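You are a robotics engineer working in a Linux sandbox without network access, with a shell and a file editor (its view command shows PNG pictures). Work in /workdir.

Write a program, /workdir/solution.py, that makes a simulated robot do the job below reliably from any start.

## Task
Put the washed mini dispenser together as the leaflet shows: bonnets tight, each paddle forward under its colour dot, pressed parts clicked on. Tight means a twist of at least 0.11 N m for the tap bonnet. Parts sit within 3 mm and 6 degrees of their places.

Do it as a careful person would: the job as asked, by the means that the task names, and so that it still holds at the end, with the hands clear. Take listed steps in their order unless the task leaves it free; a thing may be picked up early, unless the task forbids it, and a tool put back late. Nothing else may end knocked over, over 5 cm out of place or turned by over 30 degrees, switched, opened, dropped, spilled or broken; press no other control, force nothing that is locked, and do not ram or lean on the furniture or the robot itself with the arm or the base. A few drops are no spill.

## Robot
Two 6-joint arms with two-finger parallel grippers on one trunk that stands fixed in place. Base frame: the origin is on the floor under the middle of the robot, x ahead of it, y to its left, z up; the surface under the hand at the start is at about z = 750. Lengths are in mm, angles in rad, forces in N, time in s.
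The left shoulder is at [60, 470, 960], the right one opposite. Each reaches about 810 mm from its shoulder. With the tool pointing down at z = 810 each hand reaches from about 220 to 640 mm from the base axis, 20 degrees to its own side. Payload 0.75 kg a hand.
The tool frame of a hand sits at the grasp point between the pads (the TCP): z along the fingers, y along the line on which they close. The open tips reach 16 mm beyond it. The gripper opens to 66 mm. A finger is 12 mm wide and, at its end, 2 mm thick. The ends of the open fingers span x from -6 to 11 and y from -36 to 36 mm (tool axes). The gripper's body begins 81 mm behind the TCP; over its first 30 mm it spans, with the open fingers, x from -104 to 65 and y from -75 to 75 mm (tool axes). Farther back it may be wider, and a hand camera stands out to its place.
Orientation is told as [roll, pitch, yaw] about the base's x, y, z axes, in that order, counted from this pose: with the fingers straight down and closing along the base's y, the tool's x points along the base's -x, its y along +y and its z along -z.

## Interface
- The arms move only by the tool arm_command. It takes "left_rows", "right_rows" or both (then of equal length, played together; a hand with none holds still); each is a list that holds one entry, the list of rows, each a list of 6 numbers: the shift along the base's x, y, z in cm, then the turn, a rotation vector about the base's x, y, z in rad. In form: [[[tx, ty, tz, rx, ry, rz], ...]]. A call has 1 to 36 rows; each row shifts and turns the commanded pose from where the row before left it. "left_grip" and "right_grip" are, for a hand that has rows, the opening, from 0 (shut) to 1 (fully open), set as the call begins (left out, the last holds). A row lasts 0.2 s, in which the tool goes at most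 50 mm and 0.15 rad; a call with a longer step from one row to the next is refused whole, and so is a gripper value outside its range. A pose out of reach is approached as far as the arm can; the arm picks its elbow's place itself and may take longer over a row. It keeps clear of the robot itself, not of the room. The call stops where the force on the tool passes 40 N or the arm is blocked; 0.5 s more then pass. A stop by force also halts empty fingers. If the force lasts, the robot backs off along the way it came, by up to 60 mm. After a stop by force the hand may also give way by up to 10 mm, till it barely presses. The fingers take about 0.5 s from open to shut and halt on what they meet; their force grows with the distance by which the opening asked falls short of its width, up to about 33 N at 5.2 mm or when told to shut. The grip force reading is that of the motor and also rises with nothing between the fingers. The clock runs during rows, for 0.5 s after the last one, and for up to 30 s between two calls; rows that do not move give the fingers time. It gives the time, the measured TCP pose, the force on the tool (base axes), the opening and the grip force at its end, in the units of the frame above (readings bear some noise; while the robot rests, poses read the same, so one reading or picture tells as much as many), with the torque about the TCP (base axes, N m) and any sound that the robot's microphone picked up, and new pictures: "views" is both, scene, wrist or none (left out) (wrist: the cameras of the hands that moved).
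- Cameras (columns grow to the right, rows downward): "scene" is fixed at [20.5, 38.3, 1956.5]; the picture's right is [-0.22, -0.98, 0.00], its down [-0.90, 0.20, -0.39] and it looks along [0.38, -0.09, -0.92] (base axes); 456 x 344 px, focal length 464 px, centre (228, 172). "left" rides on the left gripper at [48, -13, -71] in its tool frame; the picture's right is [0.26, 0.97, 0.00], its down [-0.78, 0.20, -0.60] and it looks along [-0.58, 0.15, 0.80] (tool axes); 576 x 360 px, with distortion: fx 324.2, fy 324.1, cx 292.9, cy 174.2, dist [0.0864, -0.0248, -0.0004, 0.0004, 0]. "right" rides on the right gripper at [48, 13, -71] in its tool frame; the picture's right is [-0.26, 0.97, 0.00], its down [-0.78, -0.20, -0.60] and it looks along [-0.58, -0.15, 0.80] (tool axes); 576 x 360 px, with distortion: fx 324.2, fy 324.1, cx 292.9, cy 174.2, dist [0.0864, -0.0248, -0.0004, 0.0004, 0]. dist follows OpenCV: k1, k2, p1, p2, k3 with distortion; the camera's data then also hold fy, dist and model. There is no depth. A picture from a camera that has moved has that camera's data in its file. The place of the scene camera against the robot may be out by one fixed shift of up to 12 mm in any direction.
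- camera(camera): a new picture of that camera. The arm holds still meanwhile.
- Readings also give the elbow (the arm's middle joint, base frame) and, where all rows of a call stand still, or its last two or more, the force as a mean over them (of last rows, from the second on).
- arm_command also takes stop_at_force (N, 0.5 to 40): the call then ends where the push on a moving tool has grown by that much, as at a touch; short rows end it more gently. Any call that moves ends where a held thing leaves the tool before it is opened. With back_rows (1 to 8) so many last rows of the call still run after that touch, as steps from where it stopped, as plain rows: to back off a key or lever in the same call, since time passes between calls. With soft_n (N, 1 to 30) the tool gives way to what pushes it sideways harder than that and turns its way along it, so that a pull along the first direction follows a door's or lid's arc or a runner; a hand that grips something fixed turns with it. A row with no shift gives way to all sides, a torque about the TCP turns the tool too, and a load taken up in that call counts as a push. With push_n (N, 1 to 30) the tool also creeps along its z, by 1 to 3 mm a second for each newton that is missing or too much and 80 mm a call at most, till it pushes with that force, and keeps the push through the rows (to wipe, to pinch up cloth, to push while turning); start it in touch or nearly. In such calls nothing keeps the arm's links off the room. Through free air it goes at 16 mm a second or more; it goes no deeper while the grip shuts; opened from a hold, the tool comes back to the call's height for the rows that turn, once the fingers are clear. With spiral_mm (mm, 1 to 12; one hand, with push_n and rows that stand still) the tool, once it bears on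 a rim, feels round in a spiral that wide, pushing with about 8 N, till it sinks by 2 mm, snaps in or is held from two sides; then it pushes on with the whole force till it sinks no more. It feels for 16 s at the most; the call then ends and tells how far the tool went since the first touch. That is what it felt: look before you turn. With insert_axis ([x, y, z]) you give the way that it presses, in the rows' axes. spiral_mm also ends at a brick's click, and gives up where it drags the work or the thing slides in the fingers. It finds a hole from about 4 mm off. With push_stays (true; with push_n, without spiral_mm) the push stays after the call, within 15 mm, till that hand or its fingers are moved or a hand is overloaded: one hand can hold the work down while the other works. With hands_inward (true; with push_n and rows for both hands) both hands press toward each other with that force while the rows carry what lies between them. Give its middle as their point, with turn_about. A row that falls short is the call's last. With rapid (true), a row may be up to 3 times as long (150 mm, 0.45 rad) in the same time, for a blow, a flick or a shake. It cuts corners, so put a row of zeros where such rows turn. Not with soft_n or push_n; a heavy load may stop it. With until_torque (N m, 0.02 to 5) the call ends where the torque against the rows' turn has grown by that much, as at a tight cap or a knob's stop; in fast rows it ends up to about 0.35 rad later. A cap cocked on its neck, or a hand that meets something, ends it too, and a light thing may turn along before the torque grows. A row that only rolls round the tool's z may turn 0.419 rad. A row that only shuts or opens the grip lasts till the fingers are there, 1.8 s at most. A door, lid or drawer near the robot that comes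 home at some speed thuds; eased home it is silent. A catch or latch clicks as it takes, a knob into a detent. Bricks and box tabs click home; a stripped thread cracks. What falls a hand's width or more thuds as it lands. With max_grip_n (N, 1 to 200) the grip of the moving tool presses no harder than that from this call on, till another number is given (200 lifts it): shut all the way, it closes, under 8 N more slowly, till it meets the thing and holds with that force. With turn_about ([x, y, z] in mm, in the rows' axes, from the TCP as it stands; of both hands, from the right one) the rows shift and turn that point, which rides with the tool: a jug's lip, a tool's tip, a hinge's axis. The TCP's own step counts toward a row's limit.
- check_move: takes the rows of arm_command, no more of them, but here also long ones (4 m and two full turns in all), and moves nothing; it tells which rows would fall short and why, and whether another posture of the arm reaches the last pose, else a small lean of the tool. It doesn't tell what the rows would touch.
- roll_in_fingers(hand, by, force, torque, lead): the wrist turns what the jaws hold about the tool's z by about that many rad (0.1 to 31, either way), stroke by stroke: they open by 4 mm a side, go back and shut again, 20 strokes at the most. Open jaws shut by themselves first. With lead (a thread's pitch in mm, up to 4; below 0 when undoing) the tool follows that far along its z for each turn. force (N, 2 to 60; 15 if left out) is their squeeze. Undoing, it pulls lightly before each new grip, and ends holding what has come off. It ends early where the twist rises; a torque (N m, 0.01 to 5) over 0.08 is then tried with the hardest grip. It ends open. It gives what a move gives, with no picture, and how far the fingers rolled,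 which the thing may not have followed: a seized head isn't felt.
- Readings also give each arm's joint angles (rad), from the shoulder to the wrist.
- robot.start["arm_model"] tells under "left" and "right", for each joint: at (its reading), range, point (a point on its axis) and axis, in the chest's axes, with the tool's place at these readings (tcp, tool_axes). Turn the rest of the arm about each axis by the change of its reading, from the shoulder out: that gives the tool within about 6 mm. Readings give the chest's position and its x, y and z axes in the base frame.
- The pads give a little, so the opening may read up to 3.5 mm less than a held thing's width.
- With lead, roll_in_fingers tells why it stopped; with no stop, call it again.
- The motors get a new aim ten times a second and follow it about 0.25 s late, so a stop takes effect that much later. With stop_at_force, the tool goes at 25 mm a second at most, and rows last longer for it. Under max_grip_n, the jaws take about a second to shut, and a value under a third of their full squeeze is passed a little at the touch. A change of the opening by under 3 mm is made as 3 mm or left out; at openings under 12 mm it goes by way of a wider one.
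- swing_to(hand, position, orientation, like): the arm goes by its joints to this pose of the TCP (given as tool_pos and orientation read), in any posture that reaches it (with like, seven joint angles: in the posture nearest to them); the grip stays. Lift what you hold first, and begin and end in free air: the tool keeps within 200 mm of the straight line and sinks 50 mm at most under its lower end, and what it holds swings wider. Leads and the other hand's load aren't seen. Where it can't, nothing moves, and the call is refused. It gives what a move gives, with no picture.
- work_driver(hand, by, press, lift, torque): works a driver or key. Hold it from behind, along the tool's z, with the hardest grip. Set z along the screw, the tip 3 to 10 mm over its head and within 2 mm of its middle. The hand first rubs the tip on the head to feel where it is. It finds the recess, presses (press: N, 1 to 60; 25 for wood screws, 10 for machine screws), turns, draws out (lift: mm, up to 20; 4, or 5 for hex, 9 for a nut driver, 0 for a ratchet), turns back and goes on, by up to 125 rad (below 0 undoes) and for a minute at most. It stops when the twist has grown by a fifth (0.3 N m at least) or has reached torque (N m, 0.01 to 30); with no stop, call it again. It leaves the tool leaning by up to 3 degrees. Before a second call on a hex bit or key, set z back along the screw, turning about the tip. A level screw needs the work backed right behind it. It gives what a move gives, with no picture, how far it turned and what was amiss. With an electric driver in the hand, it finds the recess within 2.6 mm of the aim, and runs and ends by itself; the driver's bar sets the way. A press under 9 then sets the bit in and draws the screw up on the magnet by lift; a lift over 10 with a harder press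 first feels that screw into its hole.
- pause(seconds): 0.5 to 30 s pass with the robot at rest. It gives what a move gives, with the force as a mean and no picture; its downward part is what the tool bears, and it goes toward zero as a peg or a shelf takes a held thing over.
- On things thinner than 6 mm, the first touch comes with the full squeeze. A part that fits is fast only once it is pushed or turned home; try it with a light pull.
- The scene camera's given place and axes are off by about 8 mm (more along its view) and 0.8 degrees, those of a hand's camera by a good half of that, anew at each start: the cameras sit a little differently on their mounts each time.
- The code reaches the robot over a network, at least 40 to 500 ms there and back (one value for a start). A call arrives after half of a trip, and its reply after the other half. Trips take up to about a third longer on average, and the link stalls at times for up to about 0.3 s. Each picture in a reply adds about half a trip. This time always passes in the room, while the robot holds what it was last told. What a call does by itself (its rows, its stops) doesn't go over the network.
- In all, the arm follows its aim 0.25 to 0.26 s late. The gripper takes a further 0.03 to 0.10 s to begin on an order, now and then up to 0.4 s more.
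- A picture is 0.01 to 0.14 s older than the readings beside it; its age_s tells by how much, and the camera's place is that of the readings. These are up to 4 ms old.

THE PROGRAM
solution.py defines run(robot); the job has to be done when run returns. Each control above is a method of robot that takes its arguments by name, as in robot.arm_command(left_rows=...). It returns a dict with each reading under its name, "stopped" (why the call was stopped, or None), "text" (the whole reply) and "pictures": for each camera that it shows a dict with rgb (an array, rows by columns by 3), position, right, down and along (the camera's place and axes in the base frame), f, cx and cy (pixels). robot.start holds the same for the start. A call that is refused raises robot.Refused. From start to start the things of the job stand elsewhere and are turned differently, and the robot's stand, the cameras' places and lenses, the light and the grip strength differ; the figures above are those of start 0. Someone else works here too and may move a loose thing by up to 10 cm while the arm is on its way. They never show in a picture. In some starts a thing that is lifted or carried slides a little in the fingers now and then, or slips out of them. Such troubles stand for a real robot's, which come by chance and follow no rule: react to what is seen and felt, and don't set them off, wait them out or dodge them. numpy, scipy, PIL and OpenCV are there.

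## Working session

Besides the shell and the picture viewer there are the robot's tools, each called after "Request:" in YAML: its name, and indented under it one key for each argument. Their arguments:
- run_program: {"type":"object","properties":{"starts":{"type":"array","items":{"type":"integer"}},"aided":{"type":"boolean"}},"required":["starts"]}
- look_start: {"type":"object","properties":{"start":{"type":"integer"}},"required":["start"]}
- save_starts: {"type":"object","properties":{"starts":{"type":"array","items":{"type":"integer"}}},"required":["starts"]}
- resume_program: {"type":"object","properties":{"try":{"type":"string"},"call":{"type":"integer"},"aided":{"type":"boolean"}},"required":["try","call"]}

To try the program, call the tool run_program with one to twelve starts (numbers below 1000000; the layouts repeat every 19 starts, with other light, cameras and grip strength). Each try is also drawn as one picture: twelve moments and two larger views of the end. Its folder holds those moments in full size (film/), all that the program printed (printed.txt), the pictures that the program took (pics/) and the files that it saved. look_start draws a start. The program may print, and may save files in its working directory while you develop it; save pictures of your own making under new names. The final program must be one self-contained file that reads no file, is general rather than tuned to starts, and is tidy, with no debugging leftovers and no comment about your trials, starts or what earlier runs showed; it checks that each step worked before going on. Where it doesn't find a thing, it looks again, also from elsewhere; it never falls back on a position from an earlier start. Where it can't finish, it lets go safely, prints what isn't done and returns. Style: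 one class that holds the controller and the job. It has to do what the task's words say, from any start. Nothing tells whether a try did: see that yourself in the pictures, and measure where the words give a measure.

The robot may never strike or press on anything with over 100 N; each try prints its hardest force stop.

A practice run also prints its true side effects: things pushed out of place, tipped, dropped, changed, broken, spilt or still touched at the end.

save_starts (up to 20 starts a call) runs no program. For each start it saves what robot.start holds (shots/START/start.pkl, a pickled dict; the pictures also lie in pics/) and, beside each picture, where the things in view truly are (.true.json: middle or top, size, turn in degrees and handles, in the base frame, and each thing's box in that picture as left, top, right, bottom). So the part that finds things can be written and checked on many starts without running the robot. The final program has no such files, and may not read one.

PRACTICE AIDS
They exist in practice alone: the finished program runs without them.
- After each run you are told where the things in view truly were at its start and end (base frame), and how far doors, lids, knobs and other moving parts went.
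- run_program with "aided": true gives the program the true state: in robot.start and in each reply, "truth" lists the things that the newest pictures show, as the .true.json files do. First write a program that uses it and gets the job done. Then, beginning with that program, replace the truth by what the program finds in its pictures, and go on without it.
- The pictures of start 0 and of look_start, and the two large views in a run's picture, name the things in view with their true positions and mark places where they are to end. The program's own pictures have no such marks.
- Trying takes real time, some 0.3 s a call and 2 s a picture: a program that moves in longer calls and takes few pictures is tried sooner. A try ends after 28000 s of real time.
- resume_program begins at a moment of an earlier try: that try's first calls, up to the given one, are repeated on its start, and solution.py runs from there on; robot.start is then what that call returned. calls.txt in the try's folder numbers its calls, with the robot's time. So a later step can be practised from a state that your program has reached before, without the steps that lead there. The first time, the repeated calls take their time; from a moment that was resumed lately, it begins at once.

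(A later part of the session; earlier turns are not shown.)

```bash
cd /workdir; cat src/c_vis.py src/d_est.py
```

```text
# ---------------------------------------------------------------- pictures

CONTRAST = np.array([[0.33, 0.33, 0.33], [1.0, -1.0, 0.0], [-0.4, -0.4, 0.8]], np.float32)


def prepare(picture):
    """A picture with what the matching needs: smooth colours, their tint and grain, and how they change at two scales."""
    rgb = picture["rgb"].astype(np.float32)
    view = Record(rgb=rgb, smooth=cv2.GaussianBlur(rgb, (0, 0), 0.6), dist=np.array(picture["dist"], float),
                  focal=np.array([picture["f"], picture["fy"]]), centre=np.array([picture["cx"], picture["cy"]]),
                  free=np.zeros(rgb.shape[:2], np.uint8), changes={})
    view.free[3:-3, 3:-3] = 1
    logs = np.log(view.smooth + 10)
    view.tint = logs[..., [0, 2]] - logs[..., [1]]
    view.grain = cv2.GaussianBlur(np.abs(logs - cv2.GaussianBlur(logs, (0, 0), 2.0)).mean(2), (0, 0), 1.5)
    for blur in (1.2, 2.5):
        colours = cv2.GaussianBlur(np.log(rgb + 15), (0, 0), blur) @ CONTRAST.T
        dy, dx = np.gradient(colours * 2.5 * blur, axis=(0, 1))
        view.changes[blur] = np.dstack([(dx * dx - dy * dy).sum(2), 2 * (dx * dy).sum(2)])
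    return view


def project(view, points):
    """Pixels of points given in the camera's frame."""
    flat = points[..., :2] / np.maximum(points[..., 2:], 1.0)
    r2 = np.minimum((flat ** 2).sum(-1, keepdims=True), 2.0)
    return flat * (1 + view.dist[0] * r2 + view.dist[1] * r2 * r2) * view.focal + view.centre


def sight(view, pixel):
    """The direction, in the camera's frame, that a pixel sees."""
    flat = (np.asarray(pixel, float) - view.centre) / view.focal
    for _ in range(5):
        flat = flat + (pixel - project(view, np.r_[flat, 1.0])) / view.focal
    return unit(np.r_[flat, 1.0])


def lookup(image, pixels):
    column = np.clip(pixels[..., 0] + 0.5, 0, image.shape[1] - 1).astype(int)
    return image[np.clip(pixels[..., 1] + 0.5, 0, image.shape[0] - 1).astype(int), column]


def hidden(points, faces, slack=1.2):
    """Which points lie behind one of the triangles; all in the camera's frame."""
    if not len(points):
        return np.zeros(0, bool)
    faces = faces[(np.linalg.det(faces) < -1e-3) & (faces[:, :, 2].max(1) > 1)]
    flat, corners = points[:, :2] / points[:, 2:], faces[:, :, :2] / np.maximum(faces[:, :, 2:], 1e-3)
    faces = faces[((corners.max(1) > flat.min(0)) & (corners.min(1) < flat.max(0))).all(1)]
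    shares = inv(faces.swapaxes(1, 2)).astype(np.float32) @ points.T.astype(np.float32)
    return ((shares.min(1) > -1e-5) & (shares.sum(1) > 1 + slack / norm(points, axis=1))).any(0)


def outline(view, shape, pose, blockers=(), count=300, spacing=3.0, masked=True):
    """Points on the edges of a model that should show, and their directions; pose and result in the camera's frame."""
    start, end, before, after = shape.edges.swapaxes(0, 1)
    toward = inv(pose)[:3, 3] - start
    first, second = (toward * before).sum(1) > 0, (toward * after).sum(1) > 0
    convex = (np.cross(before, after) * (end - start)).sum(1) > 0
    shown = np.where(first == second, first & shape.sharp, convex)
    start, end = carried(pose, start[shown]), carried(pose, end[shown])
    ahead = (start[:, 2] > 20) & (end[:, 2] > 20)
    start, end = start[ahead], end[ahead]
    length = np.r_[0, np.cumsum(np.minimum(norm(project(view, end) - project(view, start), axis=1), 300))]
    spacing = max(spacing, length[-1] / count / 2)
    where = np.interp(np.arange(spacing / 2, length[-1], spacing), length, np.arange(len(length)))
    index = where.astype(int)
    points = start[index] + (where - index)[:, None] * (end - start)[index]
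    keep = lookup(view.free, project(view, points)) >= masked
    keep[keep] = ~hidden(points[keep], np.concatenate([carried(pose, shape.faces), *blockers]))
    return points[keep], unit(end - start)[index][keep]


def across(view, points, directions):
    """Pixels of edge points, and the directions across the edge there."""
    pixels = project(view, points)
    along = unit(project(view, points + 0.1 * directions) - pixels)
    return pixels, along[:, ::-1] * [-1, 1]


def edginess(view, pixels, normals, blur):
    """From 0 to 1, how clearly the picture has an edge of that direction at those pixels."""
    doubled = np.c_[normals[:, 0] ** 2 - normals[:, 1] ** 2, 2 * normals[:, 0] * normals[:, 1]].astype(np.float32)
    change = lookup(view.changes[blur], pixels)
    size = np.sqrt(np.hypot(change[..., 0], change[..., 1])) + 1e-6
    agreement = np.maximum((change * doubled).sum(-1) / size ** 2, 0)
    return np.where(lookup(view.free, pixels) > 0, agreement ** 2 * size / (size + 0.12), 0.12)


def edges_across(view, pixels, normals, reach):
    """For every half pixel along each normal: where exactly an edge lies there, and its contrast, which is 0 for none."""
    steps = np.arange(-reach - 1, reach + 1.01, 0.5)
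    sideways = normals[:, None, None, ::-1] * [-1, 1] * np.array([-1.0, 0.0, 1.0])[:, None]
    line = pixels[:, None] + steps[:, None] * normals[:, None]
    grid = (line[:, :, None] + sideways).reshape(len(pixels), -1, 2).astype(np.float32)
    colours = cv2.remap(view.smooth, grid, None, cv2.INTER_CUBIC).reshape(len(pixels), -1, 3, 3).mean(2)
    contrast = norm((colours[:, 2:] - colours[:, :-2]) @ CONTRAST.T, axis=2) / (colours.mean((1, 2)) + 15)[:, None]
    low, middle, high = contrast[:, :-2], contrast[:, 1:-1], contrast[:, 2:]
    peak = (middle >= low) & (middle >= high) & (lookup(view.free, line[:, 2:-2]) > 0)
    fine = 0.25 * (low - high) / np.minimum(low - 2 * middle + high, -1e-9)
    return steps[2:-2] + np.clip(fine, -0.5, 0.5), middle * peak


def pixel_slopes(view, points, pose):
    """How the pixels of a model's points move with a step of its pose."""
    by_point = np.stack([(project(view, points + 0.01 * axis) - project(view, points)) / 0.01 for axis in np.eye(3)], -1)
    return np.concatenate([by_point, np.cross((points - pose[:3, 3])[:, None], by_point)], -1)


def refine(view, shape, guess, doubt, blockers, step, reach, rivals=0):
    """Draws a model's outline onto the edges within reach of it; see match.

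    Rivals start some pixels off, in case it lies on the wrong one of two close edges.
    """
    pose, prior = nudged(guess, step), inv(doubt)
    points, directions = outline(view, shape, pose, blockers)
    if len(points) < 12:
        return None
    pixels, normals = across(view, points, directions)
    gaps, contrasts = edges_across(view, pixels, normals, reach + 6 * bool(rivals))
    rows = np.einsum("ni,nij->nj", normals, pixel_slopes(view, points, pose))
    scatter = np.linalg.cholesky(inv(prior / 3 + rows.T @ rows / len(rows) / 1.2 ** 2))
    tries = step + np.r_[np.zeros((1, 6)), np.random.default_rng(0).normal(size=(rivals, 6))] @ scatter.T
    targets, each = gaps + (rows @ step)[:, None], np.arange(len(rows))
    for _ in range(4 if rivals else 1):
        off = (targets - (tries @ rows.T)[..., None]) / (0.7 * reach)
        nearest = (np.log(contrasts + 1e-30) - off ** 2).argmax(2)
        target, contrast = targets[each, nearest], contrasts[each, nearest]
        trust = contrast ** 2 / (contrast ** 2 + 0.04 ** 2) * min(1.0, 60 / len(points)) / 0.6 ** 2
        for _ in range(4):
            weighted = rows.T * (trust / (1 + ((target - tries @ rows.T) / (0.3 * reach)) ** 2))[:, None]
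            covers = inv(prior + weighted @ rows)
            tries = (covers @ (weighted @ target[..., None]))[..., 0]
    share = np.mean((np.abs(target - tries @ rows.T) < 1.0) & (contrast > 0.02), axis=1)
    surprise = np.sqrt((tries @ prior * tries).sum(1))
    merit = share - 0.008 * surprise ** 2
    best = merit.argmax()
    return Record(step=tries[best], cover=covers[best], count=len(rows), share=share[best], surprise=surprise[best], merit=merit[best])


def match(view, shape, guess, doubt, blockers=()):
    """Fits a model to the picture, from a guess of its pose in the camera's frame and that guess's covariance.

    Gives the step from the guess, its covariance, and the share of the outline that the picture bears out.
    """
    step, random, root = np.zeros(6), np.random.default_rng(0), np.linalg.cholesky(doubt)
    points, directions = outline(view, shape, guess, blockers, count=150)
    if len(points) < 12:
        return None
    pixels, normals = across(view, points, directions)
    moves = pixel_slopes(view, points, guess) @ root
    spread, tries = np.sqrt(np.median((moves ** 2).sum((1, 2)))), np.zeros((1, 6))
    for width in (w for w in (1.3, 0.5, 0.25, 0.12, 0.06) if w * spread > 0.7):
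        tries = np.vstack([tries, tries[random.integers(len(tries), size=1500)] + width * random.normal(size=(1500, 6))])
        places = pixels + (tries @ moves.reshape(-1, 6).T).reshape(len(tries), -1, 2)
        merit = edginess(view, places, normals, 2.5 if width * spread > 3 else 1.2).mean(1)
        tries = tries[np.argsort(0.004 * (tries ** 2).sum(1) - merit)[:12]]
        step = root @ tries[0]
    fits = [Record(step=step)]
    for reach, rivals in ((4.0, 0), (3.0, 0), (2.0, 0), (1.5, 0), (2.0, 80), (2.0, 0), (1.5, 0)):
        if rivals and not 0.4 < fits[-1].share < 0.9:
            break
        fits.append(refine(view, shape, guess, doubt, blockers, fits[-1].step, reach, rivals))
        if fits[-1] is None:
            return None
    return fits[-1] if fits[-1].merit > fits[4].merit + 0.02 else fits[4]


# ---------------------------------------------------------------- the controller and the job

ARM_DOUBT = np.r_[np.array([1.2, 0.7, 0.5, 2.5, 1.8, 2.2]) * DEG, 7, 7, 3]
WOBBLE = np.r_[[0.5] * 3, [0.12 * DEG] * 3]  # what the arm's error model leaves over; it changes with the posture
MOUNT_DOUBT = np.r_[[4.0] * 3, [0.5 * DEG] * 3]


def doubts(xy, z, tilt, yaw):
    return np.array([xy, xy, z, tilt * DEG, tilt * DEG, yaw * DEG])


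class Assembler:
    def __init__(self, robot):
        self.robot, self.reply, self.fast = robot, robot.start, False
        self.state, self.cover, self.things = np.zeros(0), np.zeros((0, 0)), []
        self.left, self.right = self.add_arm("left"), self.add_arm("right")
        self.dispenser = self.add_thing("dispenser", dispenser_model())
        self.surroundings = self.add_thing("surroundings", surroundings_model())
        names = [*KINDS, "plunger", "spring", "bonnet"]
        self.parts = [self.add_thing(name, KINDS[name].shape, KINDS[name]) for name in sorted(names, key=names.index)]
        self.spare = self.add_unknowns(doubts(0.1, 0.1, 0.05, 0.05))
        self.steps = self.seats()

    # ------------------------------------------------------------ the filter

    def add_unknowns(self, doubt):
        index = len(self.state) + np.arange(len(doubt))
        self.state, self.cover = np.pad(self.state, (0, len(doubt))), np.pad(self.cover, (0, len(doubt)))
        self.cover[index, index] = np.square(doubt)
        return index

    def add_arm(self, name):
        arm = Record(number=name, name=name, parent=None, anchor=None, index=self.add_unknowns(np.r_[ARM_DOUBT, 3, 3, 3, WOBBLE[3:]]),
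                     joints=self.read_joints(name), width=self.reply[name + "_gripper_width"])
        self.state[arm.index[8]] = -4.0  # the arms hang a little lower than they read
        arm.white = np.zeros(2)
        self.restart(arm, 1.0)
        picture = self.reply["pictures"][name]
        axes = Rotation.from_matrix(np.array([picture["right"], picture["down"], picture["along"]]).T).as_rotvec()
        arm.camera = Record(parent=arm, index=self.add_unknowns(MOUNT_DOUBT),
                            anchor=inv(forward(arm.joints)[0]) @ frame(picture["position"] - SHOULDER[name], axes))
        return arm

    def add_thing(self, name, shape, kind=None):
        thing = Record(number=len(self.things), name=name, shape=shape, kind=kind, parent=None, anchor=None, hint=None,
                       origin=None, index=self.add_unknowns(np.ones(6)))
        self.things.append(thing)
        return thing

    def other(self, arm):
        return self.left if arm is self.right else self.right

    def read_joints(self, name):
        """The six angles that move; those of the left arm are read as in a mirror."""
        return np.delete(self.reply[name + "_joint angles"], 2) * ([-1, 1, 1, -1, 1, -1] if name == "left" else 1)

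    def put(self, thing, pose, doubt, parent=None):
        """Starts a thing's estimate anew, at a pose in its parent's frame."""
        thing.anchor, thing.parent = pose, parent
        self.state[thing.index] = self.cover[thing.index] = self.cover[:, thing.index] = 0
        self.loosen(thing, doubt)

    def loosen(self, thing, doubt):
        """Adds to the doubt of a thing's pose: one figure for each axis, or rows of steps that it may have taken."""
        steps = np.diag(doubt) if np.ndim(doubt) == 1 else doubt
        self.cover[np.ix_(thing.index, thing.index)] += steps.T @ steps

    def note_joints(self, arm, joints):
        """Takes a new reading; the farther the arm went, the less is known of its wobble."""
        went, index = norm(joints - arm.joints), arm.index[9:]
        kept = np.exp(-went / 0.5 - min(went / 0.02, 0.15))
        self.state[index] *= kept
        self.cover[index] *= kept
        self.cover[:, index] *= kept
        self.cover[index, index] += (1 - kept ** 2) * WOBBLE ** 2
        arm.joints = joints

    def where(self, thing, state=None):
        """The true pose of an arm's tool, a camera or a thing."""
        own = (self.state if state is None else state)[thing.index]
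        if thing.anchor is None:
            return nudged(forward(thing.joints + own[:6])[0], own[9:] + np.r_[SHOULDER[thing.name] + own[6:9], 0, 0, 0])
        pose = nudged(thing.anchor, own)
        return pose if thing.parent is None else self.where(thing.parent, state) @ pose

    def seen_from(self, camera, thing):
        """A thing's pose in a camera's frame, and how that changes with the filter's state."""
        index, links = set(), [camera, thing]
        for link in links:
            index.update(link.index)
            links += [link.parent] if link.parent else []
        index = sorted(index)

        def relative(values):
            state = self.state.copy()
            state[index] = values
            return inv(self.where(camera, state)) @ self.where(thing, state)

        pose, jacobian = relative(self.state[index]), np.zeros((6, len(self.state)))
        jacobian[:, index] = slopes(lambda values: step_to(pose, relative(values)), self.state[index])
        return pose, jacobian

    def learn(self, view, thing, fitter):
        """Lets the fitter correct a thing's expected pose in a picture, and spreads that over the filter's state."""
        guess, jacobian = self.seen_from(view.arm.camera, thing)
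        doubt = jacobian @ self.cover @ jacobian.T + np.diag(doubts(0.03, 0.03, 0.02, 0.02) ** 2)
        fit = fitter(guess, doubt)
        if fit:
            gain = self.cover @ jacobian.T @ inv(doubt)
            change = gain @ fit.step
            self.state += change
            self.state += gain @ step_to(inv(self.where(view.arm.camera)) @ self.where(thing), nudged(guess, fit.step))
            self.cover += np.diag((0.03 * change) ** 2) - gain @ (doubt - fit.cover) @ gain.T
            self.cover = (self.cover + self.cover.T) / 2
        return fit

    def observe(self, view, thing, least=0.55):
        """The match of a thing where it is expected, or None; with it, its estimate and the arm's get better."""
        def fitter(guess, doubt):
            fit = self.last_fit = match(view, thing.shape, guess, doubt, self.blockers(view, thing))
            if fit and fit.share > least and fit.surprise < 6 and self.grain_fits(view, thing, nudged(guess, fit.step)):
                return fit
        return self.learn(view, thing, fitter)

    @staticmethod
    def grain_fits(view, thing, pose):
        """Tells the coils of a spring from smooth things with a like outline."""
        return not thing.kind or lookup(view.grain, project(view, carried(pose, thing.kind.probes))).mean() > 0.6 * thing.kind.grain

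    def track(self, view, thing, doubt, least=0.55):
        """Whether a thing shows that may have moved by up to about that much."""
        before, best = (self.state, self.cover), (0.0, self.state, self.cover)
        for rank, share in enumerate((0.06, 0.3, 1.0)):
            self.state, self.cover = (values.copy() for values in before)
            self.loosen(thing, share * doubt)
            fit = self.observe(view, thing, least)
            merit = fit.merit - 0.55 * rank / np.sqrt(fit.count) if fit else 0
            if merit > best[0]:
                best = merit, self.state, self.cover
            if best[0] > 0.88:
                break
        merit, self.state, self.cover = best
        return merit > 0

    def blockers(self, view, but):
        if but.parent is view.arm:
            return []
        into = inv(self.where(view.arm.camera))
        return [carried(into @ self.where(thing), thing.shape.faces) for thing in self.things
                if thing not in (but, self.surroundings) and thing.anchor is not None]

    # ------------------------------------------------------------ looking

    def take_view(self, arm, **changes):
        view = prepare({**self.reply["pictures"][arm.name], **changes})
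        view.arm = arm
        return view

    def snap(self, arm, grip=None):
        self.send(arm, np.zeros((1, 6)), grip, views="wrist")
        view = self.take_view(arm)
        self.mask_fingers(view)
        return view

    def mask_fingers(self, view):
        into = inv(self.where(view.arm.camera)) @ self.where(view.arm)
        for side in (1, -1):
            corners = carried(into, finger(view.arm.width, side, 0.8).faces).reshape(-1, 3)
            cv2.fillConvexPoly(view.free, cv2.convexHull(project(view, corners[corners[:, 2] > 3]).astype(np.int32)), 0)

    def calibrate_camera(self, arm):
        """The fingers tell how the camera sits on the hand.

        The brighter of two pictures has them before a light ground. The first fit is to their bare outline.
        """
        self.park(arm)
        rgb = np.maximum(self.robot.start["pictures"][arm.name]["rgb"], self.snap(arm).rgb.astype(np.uint8))
        fingers = Record(kind=None, parent=arm, anchor=np.eye(4), index=self.spare, shape=finger_edges(arm.width))
        for darkest in (0.6 * cv2.threshold(rgb[..., 1], 0, 255, cv2.THRESH_OTSU)[0], 0):
            self.loosen(arm.camera, MOUNT_DOUBT / 4)
            self.observe(self.take_view(arm, rgb=np.maximum(rgb, darkest)), fingers)
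```

```bash
cd /workdir; cat src/e_mov.py src/f_fnd.py
```

```text
    # ------------------------------------------------------------ moving

    def joints_for(self, arm, poses):
        """The joint readings at which the tool truly has this pose, or these."""
        own = self.state[arm.index]
        return inverse(frame(-SHOULDER[arm.name] - own[6:9] - own[9:12]) @ poses) - own[:6]

    def send(self, arm, steps, grip=None, **options):
        """One call of the arm, with its readings taken in."""
        options[arm.name + "_rows"] = [(np.array(steps) * [0.1, 0.1, 0.1, 1, 1, 1]).tolist()]
        if grip is not None:
            options[arm.name + "_grip"] = grip / 66
        try:
            self.reply = self.robot.arm_command(**options)
        except self.robot.Refused:
            self.reply = {**self.reply, "stopped": "refused"}
        self.note_joints(arm, self.read_joints(arm.name))
        arm.width = self.reply[arm.name + "_gripper_width"]
        self.fast = self.fast or any(sound in self.reply.get("heard", "") for sound in ("snap", "click"))
        if self.reply["stopped"]:
            self.restart(arm, 2.5)
        return not self.reply["stopped"]

    @staticmethod
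    def restart(arm, doubt):
        """The command is now about where the arm is."""
        arm.aim, arm.trend, arm.aim_cover = command(arm.joints), np.zeros(6), np.diag((doubt * AIM_DOUBT) ** 2)

    @staticmethod
    def adapt(arm, trend):
        """Joints that have just slid freely, each its way, tell where the commanded pose truly is."""
        def aim(change):
            return inverse(frame(change[:3]) @ forward(arm.aim)[0] @ frame(turn=change[3:]))

        rows, slid = slopes(aim, np.zeros(6)), trend != 0
        cover = arm.aim_cover + np.diag((0.06 * AIM_DOUBT) ** 2)
        gain = cover @ rows[slid].T @ inv(rows[slid] @ cover @ rows[slid].T + np.diag(SLIP[slid] ** 2))
        arm.aim = aim(gain @ np.clip(command(arm.joints, trend) - arm.aim, -0.06, 0.06)[slid])
        arm.aim_cover = cover - gain @ rows[slid] @ cover

    def drive(self, arm, aims, pace=32.0, rest=2, wait=0, **options):
        """Commands the joints through these rows of angles, easing into the last. False if it was stopped."""
        steps = [np.zeros(6)] * wait
        for first, last in zip([arm.aim, *aims], aims):
            poses = forward(np.linspace(first, last, 9))[0]
            shift, turn = 8 * np.max([norm(step_to(a, b).reshape(2, 3), axis=1) for a, b in zip(poses, poses[1:])], axis=0)
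            span = shift + 60 * turn
            count = int(max(span / pace, max(turn, norm(last - first)) / 0.135)) + 1
            shares = np.linspace(0, 1, count + 1)
            if last is aims[-1] and span > 6:
                shares = np.r_[shares[:-1], 1 - np.array([0.4, 0.12, 0]) / count]
            poses = forward(first + shares[:, None] * (last - first))[0]
            steps += [step_to(a, b) for a, b in zip(poses, poses[1:])]
        steps, arm.aim = steps + [np.zeros(6)] * rest, aims[-1]
        return all(self.send(arm, steps[at:at + 36], **options) for at in range(0, len(steps), 36))

    def follow(self, arm, path, force=None, **options):
        """Goes through rows of joint angles, each joint commanded ahead by its friction. False if it was stopped.

        A force tells that the fingertips are in touch, and how they are to push on the way.
        """
        aims, before, went = [], arm.joints, np.zeros(6)
        for joints in path:
            trend = np.where(np.abs(joints - before) > 0.4 * SLIP, np.sign(joints - before), 0)
            push = 0 if force is None else self.leverage(arm, joints, PINCH).T @ force / STIFFNESS
            if (trend != arm.trend)[1:3].any():
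                aims.append(command(before, 0.7 * trend) + push)
            aims.append(command(joints, trend) + push)
            went = np.where(trend == arm.trend, went, 0) + np.abs(joints - before)
            before, arm.trend = joints, trend
        arrived = self.drive(arm, aims, **options)
        if arrived and force is None:
            self.adapt(arm, arm.trend * (went > 3 * SLIP))
        return arrived

    def relax(self, arm):
        """Takes the push off the tool, and leaves it where it is."""
        arm.trend = np.zeros(6)
        return self.drive(arm, [command(arm.joints)], pace=8.0, rest=1)

    def leverage(self, arm, joints, point):
        """How a point of the tool shifts with each joint."""
        return slopes(lambda q: carried(forward(q)[0], point), joints + self.state[arm.index[:6]])

    def above(self, arm, tool, point, height):
        """The joint angles from which steering a point of the tool down that far gives this pose."""
        return self.lifted(arm, self.joints_for(arm, tool), point, height)

    def lifted(self, arm, joints, point, height):
        """These joint angles, with a point of the tool taken straight up by the shoulder and the wrist."""
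        joints, count = joints.copy(), int(height / 12) + 1
        for _ in range(count):
            joints[FINE] += np.linalg.solve(self.leverage(arm, joints, point)[:, FINE], height / count * UP)
        return joints

    def steer(self, arm, point, place, force=None, **options):
        """Aims a point of the tool at a place near by and no higher; in touch, to push with that force there.

        It turns few joints, as each of them sticks and slips by about a millimetre.
        """
        lever, error = self.leverage(arm, arm.joints, point), place - carried(self.where(arm), point)
        for used in ([1, 3, 4], FINE):
            change = np.zeros(6)
            change[used] = np.linalg.solve(lever[:, used], error)
            if change[1] < 1e-3:
                change[1], change[used[1:]] = 0, np.linalg.solve(lever[:2, used[1:]], error[:2])
            if abs(change[3]) < 0.009:
                break
        change = np.clip(change, -0.12, 0.12) * (np.abs(change) > [1e-3, 0, 0, 2.6e-3, 2.6e-3, 0])
        before, trend = arm.joints, np.sign(change)
        trend[1] = 1 if change[1] or force is not None else 0.4
        change[3:5] = trend[3:5] * np.maximum(np.abs(change[3:5]) - 1.7e-3, 2.6e-3)
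        aim = command(before + change, trend) + (0 if force is None else lever.T @ force / STIFFNESS)
        ready = arm.aim.copy()
        ready[1] = min(aim[1], command(before, 0.6)[1])
        aims, arm.trend = [ready, aim] if ready[1] > arm.aim[1] + 0.004 else [aim], trend
        arrived = self.drive(arm, aims, **{"pace": 3.0, **options})
        if arrived and force is None:
            self.adapt(arm, np.sign(arm.joints - before) * (np.abs(arm.joints - before) > 2.5e-3))
        return arrived

    def settle(self, arm, point, place, within=0.65, tries=5):
        """Steers through free air till the point is over the place; gives how far to the side it still is."""
        for attempt in range(tries + 1):
            error = place - carried(self.where(arm), point)
            if (norm(error[:2]) < within and error[2] > -1.5) or attempt == tries or norm(error) > 50:
                return norm(error[:2])
            self.steer(arm, point, place)

    def grip(self, arm, width, **options):
        return self.send(arm, np.zeros((1, 6)), grip=width, **options)

    # ------------------------------------------------------------ planning

    def obstacles(self, arm, but=()):
        """All that the arm has to keep off, as a tree of points."""
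        points = [carried(self.where(thing), thing.shape.points) for thing in self.things
                  if thing.anchor is not None and thing.parent is not arm and thing not in but]
        if self.other(arm) not in but:
            points.append(carried(self.where(self.other(arm)), PALM_POINTS))
        return cKDTree(np.vstack(points), balanced_tree=False)

    def clearances(self, arm, joints, tree, width, load=None, rise=0.0):
        """For each row of joint angles, the room to spare round the arm and its load; negative where out of reach."""
        own = self.state[arm.index]
        base = SHOULDER[arm.name] + own[6:9] + rise * UP
        tools, elbows = forward(joints + own[:6])
        body = hand_points(width)
        points = np.vstack([body, carried(arm.camera.anchor, CAMERA_POINTS)])
        gaps = np.interp(points[:, 2], [-80, -10], [4.0, 1.5])
        if load is not None:
            points, gaps = np.vstack([points, load]), np.r_[gaps, np.zeros(len(load))]
        points = carried(tools, points) + base
        wrists = tools[:, :3, 3] - HAND * tools[:, :3, 2]
        forearms = np.linspace(elbows, wrists, 8).swapaxes(0, 1) + base
        trunk = points[..., 0] + np.maximum(points[..., 2] - 800, 0) - np.where(np.arange(len(gaps)) < len(body), 218, 170)
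        room = np.min([tree.query(points, distance_upper_bound=25)[0], points[..., 2] - TABLE, trunk], axis=0) - gaps
        room = np.minimum(room.min(1), tree.query(forearms, distance_upper_bound=70)[0].min(1) - 50)
        return np.where(((joints > JOINT_LOW) & (joints < JOINT_HIGH)).all(1), np.minimum(room, 20), -99)

    def load_of(self, arm):
        held = [thing for thing in self.things if thing.parent is arm]
        if held:
            points = held[0].shape.points
            return carried(inv(self.where(arm)) @ self.where(held[0]), points[::len(points) // 500 + 1])

    def route(self, arm, goal):
        """A short and clear way by the joints to these joint angles, and the least room at its corners; or None."""
        tree, load, ends = self.obstacles(arm), self.load_of(arm), np.array([arm.joints, goal])

        def lengths(a, b):
            return norm((a[:, None] - b) * [550, 550, 350, 120, 200, 60], axis=2)

        def room(joints):
            return self.clearances(arm, np.clip(joints, JOINT_LOW + 1e-3, JOINT_HIGH - 1e-3), tree, arm.width, load)

        def lack(joints):
            """By how much the room falls short of a margin, which is less near the ends; infinite where it won't do."""
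            there, need = room(joints), np.minimum((spare - 1 + 0.1 * lengths(joints, ends)).min(1), 15)
            return np.where(there >= np.minimum(need - 3, 0.3 * need), np.maximum(need - there, 0), np.inf)

        spare, corners = room(ends), []
        for joints in ends:
            tool = forward(joints)[0]
            radial = spun(heading(tool[:3, 3]))[:3, :3]
            corners += [inverse(frame(radial @ shift) @ tool) for shift in product((30, -15, -55, -130), (0, 90, -90), (15, 50, 115, 210, 320))]
            corners += [self.lifted(arm, joints, PINCH, height) for height in (20, 45, 90, 140)]
        corners = np.clip(corners, JOINT_LOW + 0.03, JOINT_HIGH - 0.03)
        nodes = np.vstack([ends, corners[(lack(corners) < 7) & (np.abs(corners[:, 3]) < 1.3)]])
        length = lengths(nodes, nodes)
        cost, tested = 1.15 * length + 60, np.zeros(length.shape, bool)
        for _ in range(500):
            way, toward = [0], dijkstra(cost, indices=1, return_predecessors=True)[1]
            if toward[0] < 0:
                break
            while way[-1] != 1:
                way.append(toward[way[-1]])
            legs = [leg for leg in zip(way, way[1:]) if not tested[leg]]
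            if not legs:
                self.log('route', _, len(way), round(sum(cost[leg] - length[leg] for leg in zip(way, way[1:]))), spare)
                return list(nodes[way[1:]]), min([20, *room(nodes[way])[1:-1]])
            a, b = min(legs, key=lambda leg: length[leg])
            steps = np.linspace(nodes[a], nodes[b], int(length[a, b] / 18) + 3)
            short = lack(steps)
            cost[a, b] = cost[b, a] = length[a, b] + 30 + 25 * short.max()
            tested[a, b] = tested[b, a] = True
            if short.max() > 5:  # other legs that pass near the same place are likely no better
                apart = lengths(nodes, steps[short == short.max()])
                detour = (apart[:, None] + apart).min(2) - length
                cost += ~tested * (detour * (detour + 2 * length) < 70 ** 2) * 60
        self.log('route NONE', _, spare)
        return None

    def travel(self, arm, goal, **options):
        way = self.route(arm, goal)
        return way is not None and self.follow(arm, way[0], pace=np.clip(2.2 * way[1], 12, 32), **options)

    def glide(self, arm, goal, **options):
        """Takes the tool to a pose along a straight line."""
        here = self.where(arm)
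        step = step_to(here, goal)
        shares = np.linspace(0, 1, int(max(norm(step[:3]) / 20, norm(step[3:]) / 0.1)) + 2)
        path = self.joints_for(arm, np.array([nudged(here, share * step) for share in shares]))
        return self.follow(arm, np.clip(path[1:] - path[0] + arm.joints, JOINT_LOW - 0.1, JOINT_HIGH + 0.03), **options)

    def viewpoint(self, arm, target, distance, slope, azimuth, low=0.15):
        """The tool pose from which the camera sees the target between the open fingers, low by that share."""
        mount = inv(self.where(arm)) @ self.where(arm.camera)
        ray = mount[:3, :3] @ unit(np.array([0.05 if arm is self.left else -0.05, -low, 1.0]))
        tool = tool_axes(azimuth, 0) @ spun(np.arctan2(ray[1], -ray[0]))
        tool = frame(turn=np.cross(UP, spun(azimuth)[:3, 0]) * (slope - np.arcsin(ray[2]))) @ tool
        tool[:3, 3] = target - tool[:3, :3] @ (mount[:3, 3] + distance * ray)
        return tool

    def look(self, arm, target, distance, slope, swing=0.0, low=0.15):
        """A picture of a place from about that far, that steep, and swung that far from the shoulder's side; or None."""
        azimuth, tree = heading(target - SHOULDER[arm.name]) + swing, self.obstacles(arm)
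        changes = sorted(product((0, 25, 50, 90, 140), (0, -8, 8, -16, -26), (0, 15, -15, 35, -35)),
                         key=lambda c: c[0] / 3 + abs(c[1]) + abs(c[2]) / 2)
        poses = [self.viewpoint(arm, target, distance + more, slope + steeper * DEG, azimuth + aside * DEG, low)
                 for more, steeper, aside in changes]
        for joints in self.joints_for(arm, np.array(poses)):
            if self.clearances(arm, joints[None], tree, arm.width, self.load_of(arm))[0] > 12 and self.travel(arm, joints):
                return self.snap(arm)
        return None

    def park(self, arm):
        joints = self.joints_for(arm, frame((300, 450 * np.sign(SHOULDER[arm.name][1]), 1080)) @ tool_axes(0, 0.2))
        return norm(joints - arm.joints) < 0.2 or self.travel(arm, joints)

    # ------------------------------------------------------------ finding things

    def on_level(self, view, pixel, height):
        """Where a pixel's line of sight meets a level."""
        camera = self.where(view.arm.camera)
        ray = camera[:3, :3] @ sight(view, pixel)
        return camera[:3, 3] + ray * (height - camera[2, 3]) / min(ray[2], -0.02)

    def spot_dispenser(self, view):
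        """Looks for the red dot with the blue dot beside it, and for the rest of the dispenser round them."""
        dots, blobs = np.array(list(DOTS.values())), []
        for strength in (view.tint[..., 0], view.tint[..., 1] - view.tint[..., 0]):
            _, _, stats, centres = cv2.connectedComponentsWithStats(np.uint8(strength > 0.4) & view.free)
            blobs.append(centres[(stats[:, 4] > 25) & (stats[:, 4] < 1200)])
        for pixels in product(*blobs):
            red, blue = (self.on_level(view, pixel, TABLE + dots[0, 2]) for pixel in pixels)
            yaw = heading(red - blue) - np.pi / 2
            if abs(norm(red - blue) / norm(dots[0] - dots[1]) - 1) > 0.3 or abs(yaw) > 0.8:
                continue

            def through_dots(guess, doubt):
                points = carried(guess, dots)
                rows = pixel_slopes(view, points, guess).reshape(4, 6)
                cover = inv(inv(doubt) + rows.T @ rows)
                return Record(step=cover @ rows.T @ (pixels - project(view, points)).ravel(), cover=cover)

            before = self.state.copy(), self.cover.copy(), self.dispenser.anchor
            self.put(self.dispenser, frame((red + blue) / 2, yaw * UP) @ frame(-dots.mean(0)), doubts(60, 0.01, 0.01, 15))
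            self.learn(view, self.dispenser, through_dots)
            if self.observe(view, self.dispenser, least=0.75):
                return True
            self.state, self.cover, self.dispenser.anchor = before
        return False

    def find_dispenser(self, arm):
        for y, azimuth in ((-75, 0), (-75, -0.3), (-75, 0.3), (-220, 0), (40, 0)):
            pose = self.viewpoint(arm, np.array([200, y, 1150]), 0, 35 * DEG, azimuth, low=0.3)
            if self.travel(arm, self.joints_for(arm, pose)) and self.spot_dispenser(self.snap(arm)):
                return True
        return False

    def calibrate(self, arm, swings):
        """Pictures of the dispenser from several postures tell the arm's errors."""
        seen = 0
        for spot, distance, slope, swing in swings:
            view = self.look(arm, carried(self.where(self.dispenser), spot), distance, slope * DEG, swing * DEG)
            if view is not None and self.observe(view, self.dispenser):
                bright = view.tint[view.smooth[..., 1] > np.median(view.smooth[..., 1])]
                seen += 1
                arm.white += (np.median(bright, axis=0) - arm.white) / seen
        return seen

    def likeness(self, view, part, pixels):
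        """From 0 to 1, how well the picture has the part's colour at those pixels."""
        off = norm(lookup(view.tint, pixels) - view.arm.white - part.kind.tint, axis=-1)
        grainy = np.minimum(lookup(view.grain, pixels) / part.kind.grain, 1) * lookup(view.free, pixels)
        return grainy * np.exp(-0.5 * (off / (0.09 + 0.25 * norm(part.kind.tint))) ** 2)

    def sightings(self, view, part):
        """Free places on the table where the picture has the part's colour and outline, the likeliest first."""
        shape, camera, floor = part.shape, self.where(view.arm.camera), TRAY_FLOOR + part.kind.floor
        into, size = inv(camera), (shape.high - shape.low)[:2].min()
        spacing = np.clip(size / 9, 2.0, 5.0)
        places = np.mgrid[-400:400:spacing, -400:400:spacing, 0:1].reshape(3, -1).T + [*camera[:2, 3], floor]
        seen = carried(into, places)
        places = places[(seen[:, 2] > 40) & (norm(seen, axis=1) < 270 + 4 * size)
                        & (lookup(view.free, project(view, seen)) > 0)]
        taken = np.vstack([carried(self.where(thing), thing.shape.points) for thing in self.things
                           if thing is not part and thing.anchor is not None and thing.parent is None])
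        places = places[np.isinf(cKDTree(taken).query(places + 8 * UP, distance_upper_bound=9)[0])]
        places = places[~hidden(carried(into, places), carried(into @ self.where(self.surroundings), self.surroundings.shape.faces))]
        found = []
        for yaw in np.arange(0, 360 / part.kind.turns, 9) if part.kind.turns else [0]:
            rest = spun(yaw * DEG)
            probes = carried(into, places[:, None] + carried(rest, part.kind.probes))
            colour = self.likeness(view, part, project(view, probes)).mean(1)
            spots, colour = places[colour > 0.4], colour[colour > 0.4]
            cells = np.unique(np.round(spots / 90), axis=0, return_inverse=True)[1].ravel()
            for group, fitting in ((spots[cells == cell], colour[cells == cell]) for cell in set(cells)):
                middle = group.mean(0)
                points, directions = outline(view, shape, into @ frame(middle) @ rest, count=25, masked=False)
                pixels = project(view, points + ((group - middle) @ into[:3, :3].T)[:, None])
                merit = edginess(view, pixels, across(view, points, directions)[1], 2.5 if size > 22 else 1.2).mean(1)
                merit *= np.sqrt(fitting)
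                found += [(merit[best], frame(group[best]) @ rest) for best in np.argsort(-merit)[:40]]
        chosen = []
        for merit, pose in sorted(found, key=lambda item: -item[0]):
            if merit > 0.15 and all(norm(pose[:3, 3] - other[:3, 3]) > 10 for other in chosen) and len(chosen) < 4:
                chosen.append(pose)
        return chosen

    def search(self, view, part):
        """Whether the part is anywhere in the picture; if so, its estimate starts anew there.

        The grille looks much the same one slat farther on, and a spring has to be told from print by the plain ground round it.
        """
        doubt, poses = doubts(4, 1.5, 2, 7 if part.kind.turns else 0.1), self.sightings(view, part)
        best, into = (0.7 if part.name == "spring" else 0.78, None), inv(self.where(view.arm.camera))
        if part.name == "grille":
            poses = [pose @ frame((0, SLAT * count, 0)) for pose in poses[:2] for count in range(-2, 3)]
        for pose in poses:
            axes = np.kron(np.eye(2), into[:3, :3])
            fit = match(view, part.shape, into @ pose, axes @ np.diag(doubt ** 2) @ axes.T, self.blockers(view, part))
            whole = len(outline(view, part.shape, into @ pose, masked=False)[0])
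            self.last_fit = fit
            if fit and fit.count > 0.7 * whole:
                seen = nudged(into @ pose, fit.step)
                inside, around = (project(view, carried(seen, points)) for points in (part.kind.probes, ring(17, 0)))
                if part.name != "spring" or lookup(view.grain, inside).mean() > 3.8 * np.median(lookup(view.grain, around)):
                    merit = fit.share - max(0.65 - self.likeness(view, part, inside).mean(), 0)
                    best = max(best, (merit, inv(into) @ seen), key=lambda found: found[0])
        if best[1] is None:
            return False
        self.put(part, frame((*best[1][:2, 3], TRAY_FLOOR + part.kind.floor)) @ spun(heading(best[1][:2, 0])), doubt)
        if not self.observe(view, part):
            self.forget(part)
        return part.anchor is not None

    def survey(self, arm, spots, parts):
        """Looks at one spot after another till all these parts are found."""
        for spot in spots:
            if all(part.anchor is not None for part in parts):
                break
            view = self.look(arm, spot, 250, 62 * DEG)
            if view is not None:
                for part in self.review(view, self.loose()):
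                    self.forget(part)
                for part in parts:
                    if part.anchor is None:
                        self.search(view, part)
        return all(part.anchor is not None for part in parts)

    def shown(self, view, thing):
        """The share of a thing's outline that should show in a picture."""
        pose = inv(self.where(view.arm.camera)) @ self.where(thing)
        whole = outline(view, thing.shape, pose, masked=False)[0]
        return len(outline(view, thing.shape, pose, self.blockers(view, thing))[0]) / max(len(whole), 25)

    def review(self, view, things):
        """Corrects the estimates of those things that show well; gives the ones that aren't where they were."""
        return [thing for thing in things
                if thing.anchor is not None and self.shown(view, thing) > 0.6 and not self.observe(view, thing)]

    def loose(self):
        return [part for part in self.parts if part.parent is None]

    def forget(self, part):
        """The part isn't where it was thought to be; that place is the first to look at."""
        part.hint = np.r_[self.where(part)[:2, 3], TRAY_FLOOR]
        part.anchor, part.parent, part.shape = None, None, part.kind.shape

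    def locate(self, part):
        """Looks for a part where it last was, then all over the trays and the table before the dispenser."""
        first = self.left if part in self.parts[:4] else self.right
        spots = [(arm, carried(self.where(self.surroundings), spot)) for arm in (first, self.other(first)) for spot in SPOTS[arm.name]]
        if part.hint is not None:
            near = self.left if part.hint[1] > 130 else self.right
            spots = [(near, part.hint + [x, y, 0]) for x, y in ((0, 0), (-50, -60), (-50, 60), (60, 0))] + spots
        for arm, spot in spots:
            if part.anchor is None and self.park(self.other(arm)):
                self.survey(arm, [spot], [part])
        return self.park(self.left) and part.anchor is not None

    def fitted(self):
        return [part for part in self.parts if part.parent not in (None, self.left, self.right)]

    def check_dispenser(self, view, base=None, but=None):
        """Corrects the estimates of the dispenser, which may have been nudged, and of the parts on it.

        A base is a part that counts even where little of it shows.
        """
        self.track(view, self.dispenser, doubts(5, 0, 0, 1.5), least=0.7)
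        for part in self.fitted():
            if part is not but and (part is base or self.shown(view, part) > 0.6):
                self.observe(view, part)

    def look_over(self):
        """Looks from farther off where the dispenser and the parts on it are now; for the dispenser anew, if need be."""
        arm, seen = self.right, False
        for spot, distance, slope, swing in OVERVIEWS:
            view = self.look(arm, carried(self.where(self.dispenser), spot), distance, slope * DEG, swing * DEG)
            if view is not None and self.track(view, self.dispenser, doubts(15, 0, 0, 5), least=0.7):
                seen = True
                for part in self.fitted():
                    if self.shown(view, part) > 0.5:
                        self.track(view, part, doubts(5, 2, 1, 1), least=0.7)
        if not seen and self.find_dispenser(arm):
            self.calibrate(arm, VIEWS["right"])
```

```bash
cd /workdir; cat src/g_hnd.py
```

```text
    # ------------------------------------------------------------ handling parts

    def merits(self, arm, tools, width, tree):
        """How well the arm can take each of these tool poses, from above; minus infinity where it can't."""
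        joints = self.joints_for(arm, tools)
        merit = np.full(len(tools), -np.inf)
        able = ((joints > WORK_LOW) & (joints < WORK_HIGH)).all(1)
        if able.any():
            q = joints[able]
            room = np.minimum(self.clearances(arm, q, tree, width), self.clearances(arm, q, tree, width, rise=28) + 1)
            merit[able] = np.where(room > -1, np.minimum(room, 4) - np.maximum([1.1, 0.75] - q[:, [2, 4]], 0) @ [8, 12]
                                   - 1.0 * np.abs(q[:, 3]) - 0.7 * np.abs(q[:, 5]), -np.inf)
        return merit

    def resting(self, part):
        """A loose part's pose, set level."""
        pose = self.where(part)
        return frame(carried(pose, part.kind.hold)) @ spun(heading(pose[:2, 0])) @ frame(-part.kind.hold)

    def plan(self, arm, part, start, goal):
        """The best way to take a part from one pose to another: the tool's pose at the start, and its merit."""
        kind, tree = part.kind, self.obstacles(arm, but=[part])
        azimuths = [-90 * DEG, 90 * DEG] if part.name == "pan" else [-15 * DEG, 0, 15 * DEG] if kind.turns == 1 else [0]
        spins = np.array([spun(angle) for angle in np.linspace(0, 2 * np.pi, kind.turns or 24, endpoint=False)])
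        starts, ends = start @ spins, goal @ spins
        own = part.shape.points[(norm(part.shape.points - kind.hold, axis=1) > 17) & (part.shape.points[:, 2] > kind.hold[2] - 3)]
        around = cKDTree(np.vstack([tree.data, carried(start, own)]), balanced_tree=False)
        best = Record(merit=-np.inf, log=None)
        for azimuth, lean in product(azimuths, LEANS):
            grasp = frame(kind.hold) @ tool_axes(azimuth, lean) @ frame(-PINCH)
            there = self.merits(arm, ends @ grasp, kind.width + 7, tree)
            if there.max() > -np.inf:
                here = self.merits(arm, starts @ grasp, opening(part), around)
                merit = here.max() + there.max() - 3 * lean
                if merit > best.merit:
                    best = Record(merit=merit, arm=arm, tool=starts[here.argmax()] @ grasp, spin=spins[here.argmax()])
                    best.log = f'lean {lean / DEG:.0f} here {here.max():.1f} there {there.max():.1f} q {self.joints_for(arm, ends[there.argmax()] @ grasp)}'
        self.log('plan', arm.name, part.name, best.log)
        return best

    def holds(self, arm, part):
        return -4.5 < arm.width - part.kind.width < 2.5 and self.reply[arm.name + "_grip_force"] > 3

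    def inspect(self, view, part):
        """Whether the held part shows in the fingers, where it may have slid down or swung about the pads."""
        lever = self.foot(view.arm, part) - PINCH
        slides = np.c_[np.vstack([5 * self.where(view.arm)[2, :3], np.diag([1.5, 0.3, 1.5])]), np.zeros((4, 3))]
        swings = [np.r_[np.cross(axis, lever), axis] for axis in np.diag([3, 10, 3]) * DEG]
        return self.holds(view.arm, part) and self.track(view, part, np.vstack([slides, swings]))

    def backed(self, arm, tool, ways):
        """The tool's pose, drawn back and up in the first of these ways that leaves the open hand room."""
        tools = np.array([raised(tool @ frame(-back * UP), up) for back, up in ways])
        return tools[np.minimum(self.clearances(arm, self.joints_for(arm, tools), self.obstacles(arm), 66), 3).argmax()]

    def take(self, part, plan):
        """Picks a part up. False if it wasn't there, or doesn't show in the fingers."""
        arm, offset = plan.arm, inv(self.resting(part)) @ plan.tool
        if not self.travel(arm, self.joints_for(arm, self.backed(arm, plan.tool, ((32, 14), (10, 30), (0, 22)))), grip=66):
            return False
        view = self.snap(arm)
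        if not self.track(view, part, doubts(8, 0, 0, 8 * bool(part.kind.turns)), least=0.65):
            self.forget(part)
            return False
        self.review(view, [other for other in self.loose() if other is not part])
        tool = self.resting(part) @ offset
        self.follow(arm, [self.above(arm, tool, PINCH, 16)], grip=opening(part), pace=12.0)
        self.steer(arm, PINCH, carried(tool, PINCH) + 2 * UP)
        self.settle(arm, PINCH, carried(tool, PINCH), within=1.0, tries=2)
        self.log('at grasp', step_to(self.where(arm), tool) * DG)
        if norm(step_to(self.where(arm), tool)[:3]) < 3.8:
            self.grip(arm, 0, max_grip_n=SQUEEZE.get(part.name, 200))
        self.log('width', arm.width, self.reply[arm.name + '_grip_force'])
        if not self.holds(arm, part):
            self.withdraw(arm, opening(part))
            self.confirm(arm, part)
            return False
        if part.parent is None:
            part.origin = self.resting(part)
        held = inv(self.where(arm)) @ self.where(part) @ plan.spin
        if not part.kind.turns:
            held = held @ spun(heading(held[1, :2]) - np.pi / 2)
        part.shape = part.kind.pinched
        held[1, 3] -= carried(held, part.kind.hold)[1]
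        self.put(part, held, np.r_[1.0, 0.5, 0.7, np.array([1.5, 1, 1.5]) * DEG], arm)
        self.follow(arm, [self.lifted(arm, arm.joints, PINCH, 35)], pace=10.0)
        return self.inspect(self.snap(arm), part)

    def withdraw(self, arm, width):
        """Opens the fingers that far, and draws them up and back."""
        self.grip(arm, width)
        self.glide(arm, self.backed(arm, self.where(arm), ((15, 22), (0, 32), (32, 6))), pace=10.0)

    def release(self, arm, part, level, base=None):
        """Lets go of a part that is to rest at that level, on the table or on that thing, and has a look at it."""
        self.relax(arm)
        pose = self.resting(part)
        pose[2, 3], part.shape = level, part.kind.shape
        self.put(part, pose if base is None else inv(self.where(base)) @ pose, doubts(1.2, 0.8, 1, 1.5 if part.kind.turns else 0.1), base)
        self.withdraw(arm, part.kind.width + 14)
        return self.confirm(arm, part)

    def confirm(self, arm, part):
        """Whether a part is about where it was left. Where it doesn't show well, more looks are taken from farther off."""
        for least, slope in ((0.72, None), (0.65, 55), (0.55, 35)):
            view = self.look(arm, carried(self.where(part), part.kind.hold), 200, slope * DEG) if slope else self.snap(arm, grip=66)
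            if view is not None:
                if part.parent is not None:
                    self.check_dispenser(view, but=part)
                if self.track(view, part, doubts(5, 5, 4, 4 * bool(part.kind.turns)), least):
                    return True
        self.forget(part)
        return False

    def foot(self, arm, part):
        """The held part's origin, in the tool's frame."""
        return (inv(self.where(arm)) @ self.where(part))[:3, 3]

    def tool_for(self, arm, part, pose):
        """The tool's pose that gives the held part this pose."""
        return pose @ inv(self.where(part)) @ self.where(arm)

    def best_spin(self, arm, part, pose):
        """Of the turns in which the held part looks the same, the one in which the arm can best set it there; or None."""
        spins = np.array([spun(angle) for angle in np.linspace(0, 2 * np.pi, part.kind.turns or 36, endpoint=False)])
        merit = self.merits(arm, self.tool_for(arm, part, pose @ spins), part.kind.width + 4, self.obstacles(arm))
        self.log('spin merit', merit.max())
        return spins[merit.argmax()] if merit.max() > -np.inf else None

    def set_down(self, arm, part, pose):
        """Sets the held part on the table."""
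        spin = self.best_spin(arm, part, pose)
        if spin is None or not self.travel(arm, self.above(arm, self.tool_for(arm, part, pose @ spin), self.foot(arm, part), 20)):
            return False
        for height, force in ((4, 0), (-3, 2)):
            self.steer(arm, self.foot(arm, part), pose[:3, 3] + height * UP, -force * UP)
            self.state_of('set', arm, part, pose @ spin)
        return self.release(arm, part, pose[2, 3])

    def best_tool(self, arm, spot, point, width, but=(), before=(0, 0, 0)):
        """The best tool pose that has this point of the tool at a spot, and just before that far from it; or None."""
        toward = heading(spot - SHOULDER[arm.name])
        tools = np.array([frame(spot) @ tool_axes(toward + swing, lean) @ frame(-point)
                          for lean, swing in product(LEANS, np.arange(-60, 61, 15) * DEG)])
        tree = self.obstacles(arm, but)
        merit = np.minimum(*(self.merits(arm, poses, width, tree) for poses in (tools, frame(before) @ tools))) + 2 * np.abs(tools[:, 2, 2])
        self.log('tool merit', merit.max(), self.joints_for(arm, tools[merit.argmax()]), np.arccos(-tools[merit.argmax()][2, 2]) / DEG)
        return tools[merit.argmax()] if merit.max() > -np.inf else None

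    def spare_spot(self, part, yaw=0.0, across=(-60, 110)):
        """A free place on the table before the dispenser and between the trays, where both arms reach; or None."""
        table, points = self.where(self.surroundings), carried(spun(yaw), part.shape.points[::5])
        taken = [carried(self.where(thing), thing.shape.points) for thing in self.things
                 if thing is not part and thing.anchor is not None]
        tree = cKDTree(np.vstack([*taken, carried(table, TRAYS)]), balanced_tree=False)

        def room(spot):
            return min(tree.query(carried(table, points + spot), distance_upper_bound=30)[0].min(), 30)

        def drawback(spot):
            place = carried(table, spot)
            left, right = (norm((place - shoulder)[:2]) for shoulder in SHOULDER.values())
            cramped = 3 * max(-195 - spot[0], 0) + 3 * max(300 - place[0], 0)
            return max(left - 30, right) + cramped - np.interp(room(spot), [0, 7, 30], [0, 714, 760])

        spot = min(product(range(-220, -149, 5), range(across[0], across[1] + 1, 10), [0]), key=drawback)
        self.log('spot', part.name, spot, round(room(spot)))
        return table @ frame(spot, yaw * UP) if room(spot) > (6 if part.kind.turns else 0) else None

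    def relay_spots(self, part):
        """Places from which the right hand may take a part anew: before the dispenser and, for a paddle, on the emptied tray."""
        if not part.kind.turns:
            return [self.spare_spot(part)]
        spots = [self.spare_spot(part, yaw * DEG, (y, y + 40)) for yaw, y in product((-25, -10, 15), (-30, 20, 70))]
        on_tray = self.where(self.surroundings) @ frame((-70, -205, TRAY_FLOOR - TABLE), -40 * DEG * UP)
        room = self.obstacles(self.right, but=[part]).query(carried(on_tray, part.shape.points))[0].min()
        return spots + [on_tray] * bool(part.kind.turns == 1 and room > 15)

    def free_hand(self, arm, spot=None):
        """Sets down what the hand still holds, at that spot or else where it came from; or notes that it is gone."""
        for part in (part for part in self.parts if part.parent is arm):
            for pose in (spot, part.origin, self.spare_spot(part)):
                if pose is not None and part.parent is arm and self.holds(arm, part):
                    self.set_down(arm, part, pose)
            if part.parent is arm and not self.holds(arm, part):
                self.forget(part)

    def relay(self, part, goal, direct):
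        """Sets a part down where the right hand can take it to its goal with more than that merit. False if it can't."""
        spots = [spot for spot in self.relay_spots(part) if spot is not None]
        best = Record(merit=-np.inf)
        for merit, spot in sorted(((self.plan(self.right, part, spot, goal).merit, spot) for spot in spots), key=lambda pair: -pair[0]):
            if merit > max(direct + 3, best.merit):
                plan = max((self.plan(arm, part, self.resting(part), spot) for arm in (self.left, self.right)), key=lambda plan: plan.merit)
                if min(merit, plan.merit) > best.merit:
                    best = Record(merit=min(merit, plan.merit), plan=plan, spot=spot)
        if best.merit == -np.inf or not self.park(self.other(best.plan.arm)):
            return False
        self.log('relay', best.merit, best.spot[:3, 3] - self.where(self.surroundings)[:3, 3], heading(best.spot[:2, 0]) / DEG)
        self.free_hand(best.plan.arm, best.spot if self.take(part, best.plan) else None)
        self.park(self.left)
        return True

    def shift(self, arm, way):
        """Slides the dispenser that far over the table, by its blue tap."""
        def spot():
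            return carried(self.where(self.dispenser), TAPS["blue"] - 11 * UP)

        tool = self.best_tool(arm, spot(), PINCH, 42)
        if tool is None or not self.travel(arm, self.above(arm, tool, PINCH, 30), grip=42):
            return
        self.check_dispenser(self.snap(arm))
        self.settle(arm, PINCH, spot(), within=1.5, tries=3)
        self.grip(arm, 0, max_grip_n=200)
        start = self.where(arm)
        for _ in range(3):
            left = (start[:3, 3] + way - self.where(arm)[:3, 3]) @ unit(way)
            if left > 3:
                self.glide(arm, frame(way) @ start, force=10 * unit(way), pace=4.0)
                self.state_of(f'shift {step_to(start, self.where(arm)) * DG} {self.true("mini disp")}', arm)
        self.relax(arm)
        went = step_to(start, self.where(arm))[:3] * [1, 1, 0]
        self.put(self.dispenser, frame(went) @ self.where(self.dispenser), doubts(5, 0.01, 0.01, 3))
        self.withdraw(arm, 46)
        self.calibrate(arm, VIEWS["right"][:3])
```

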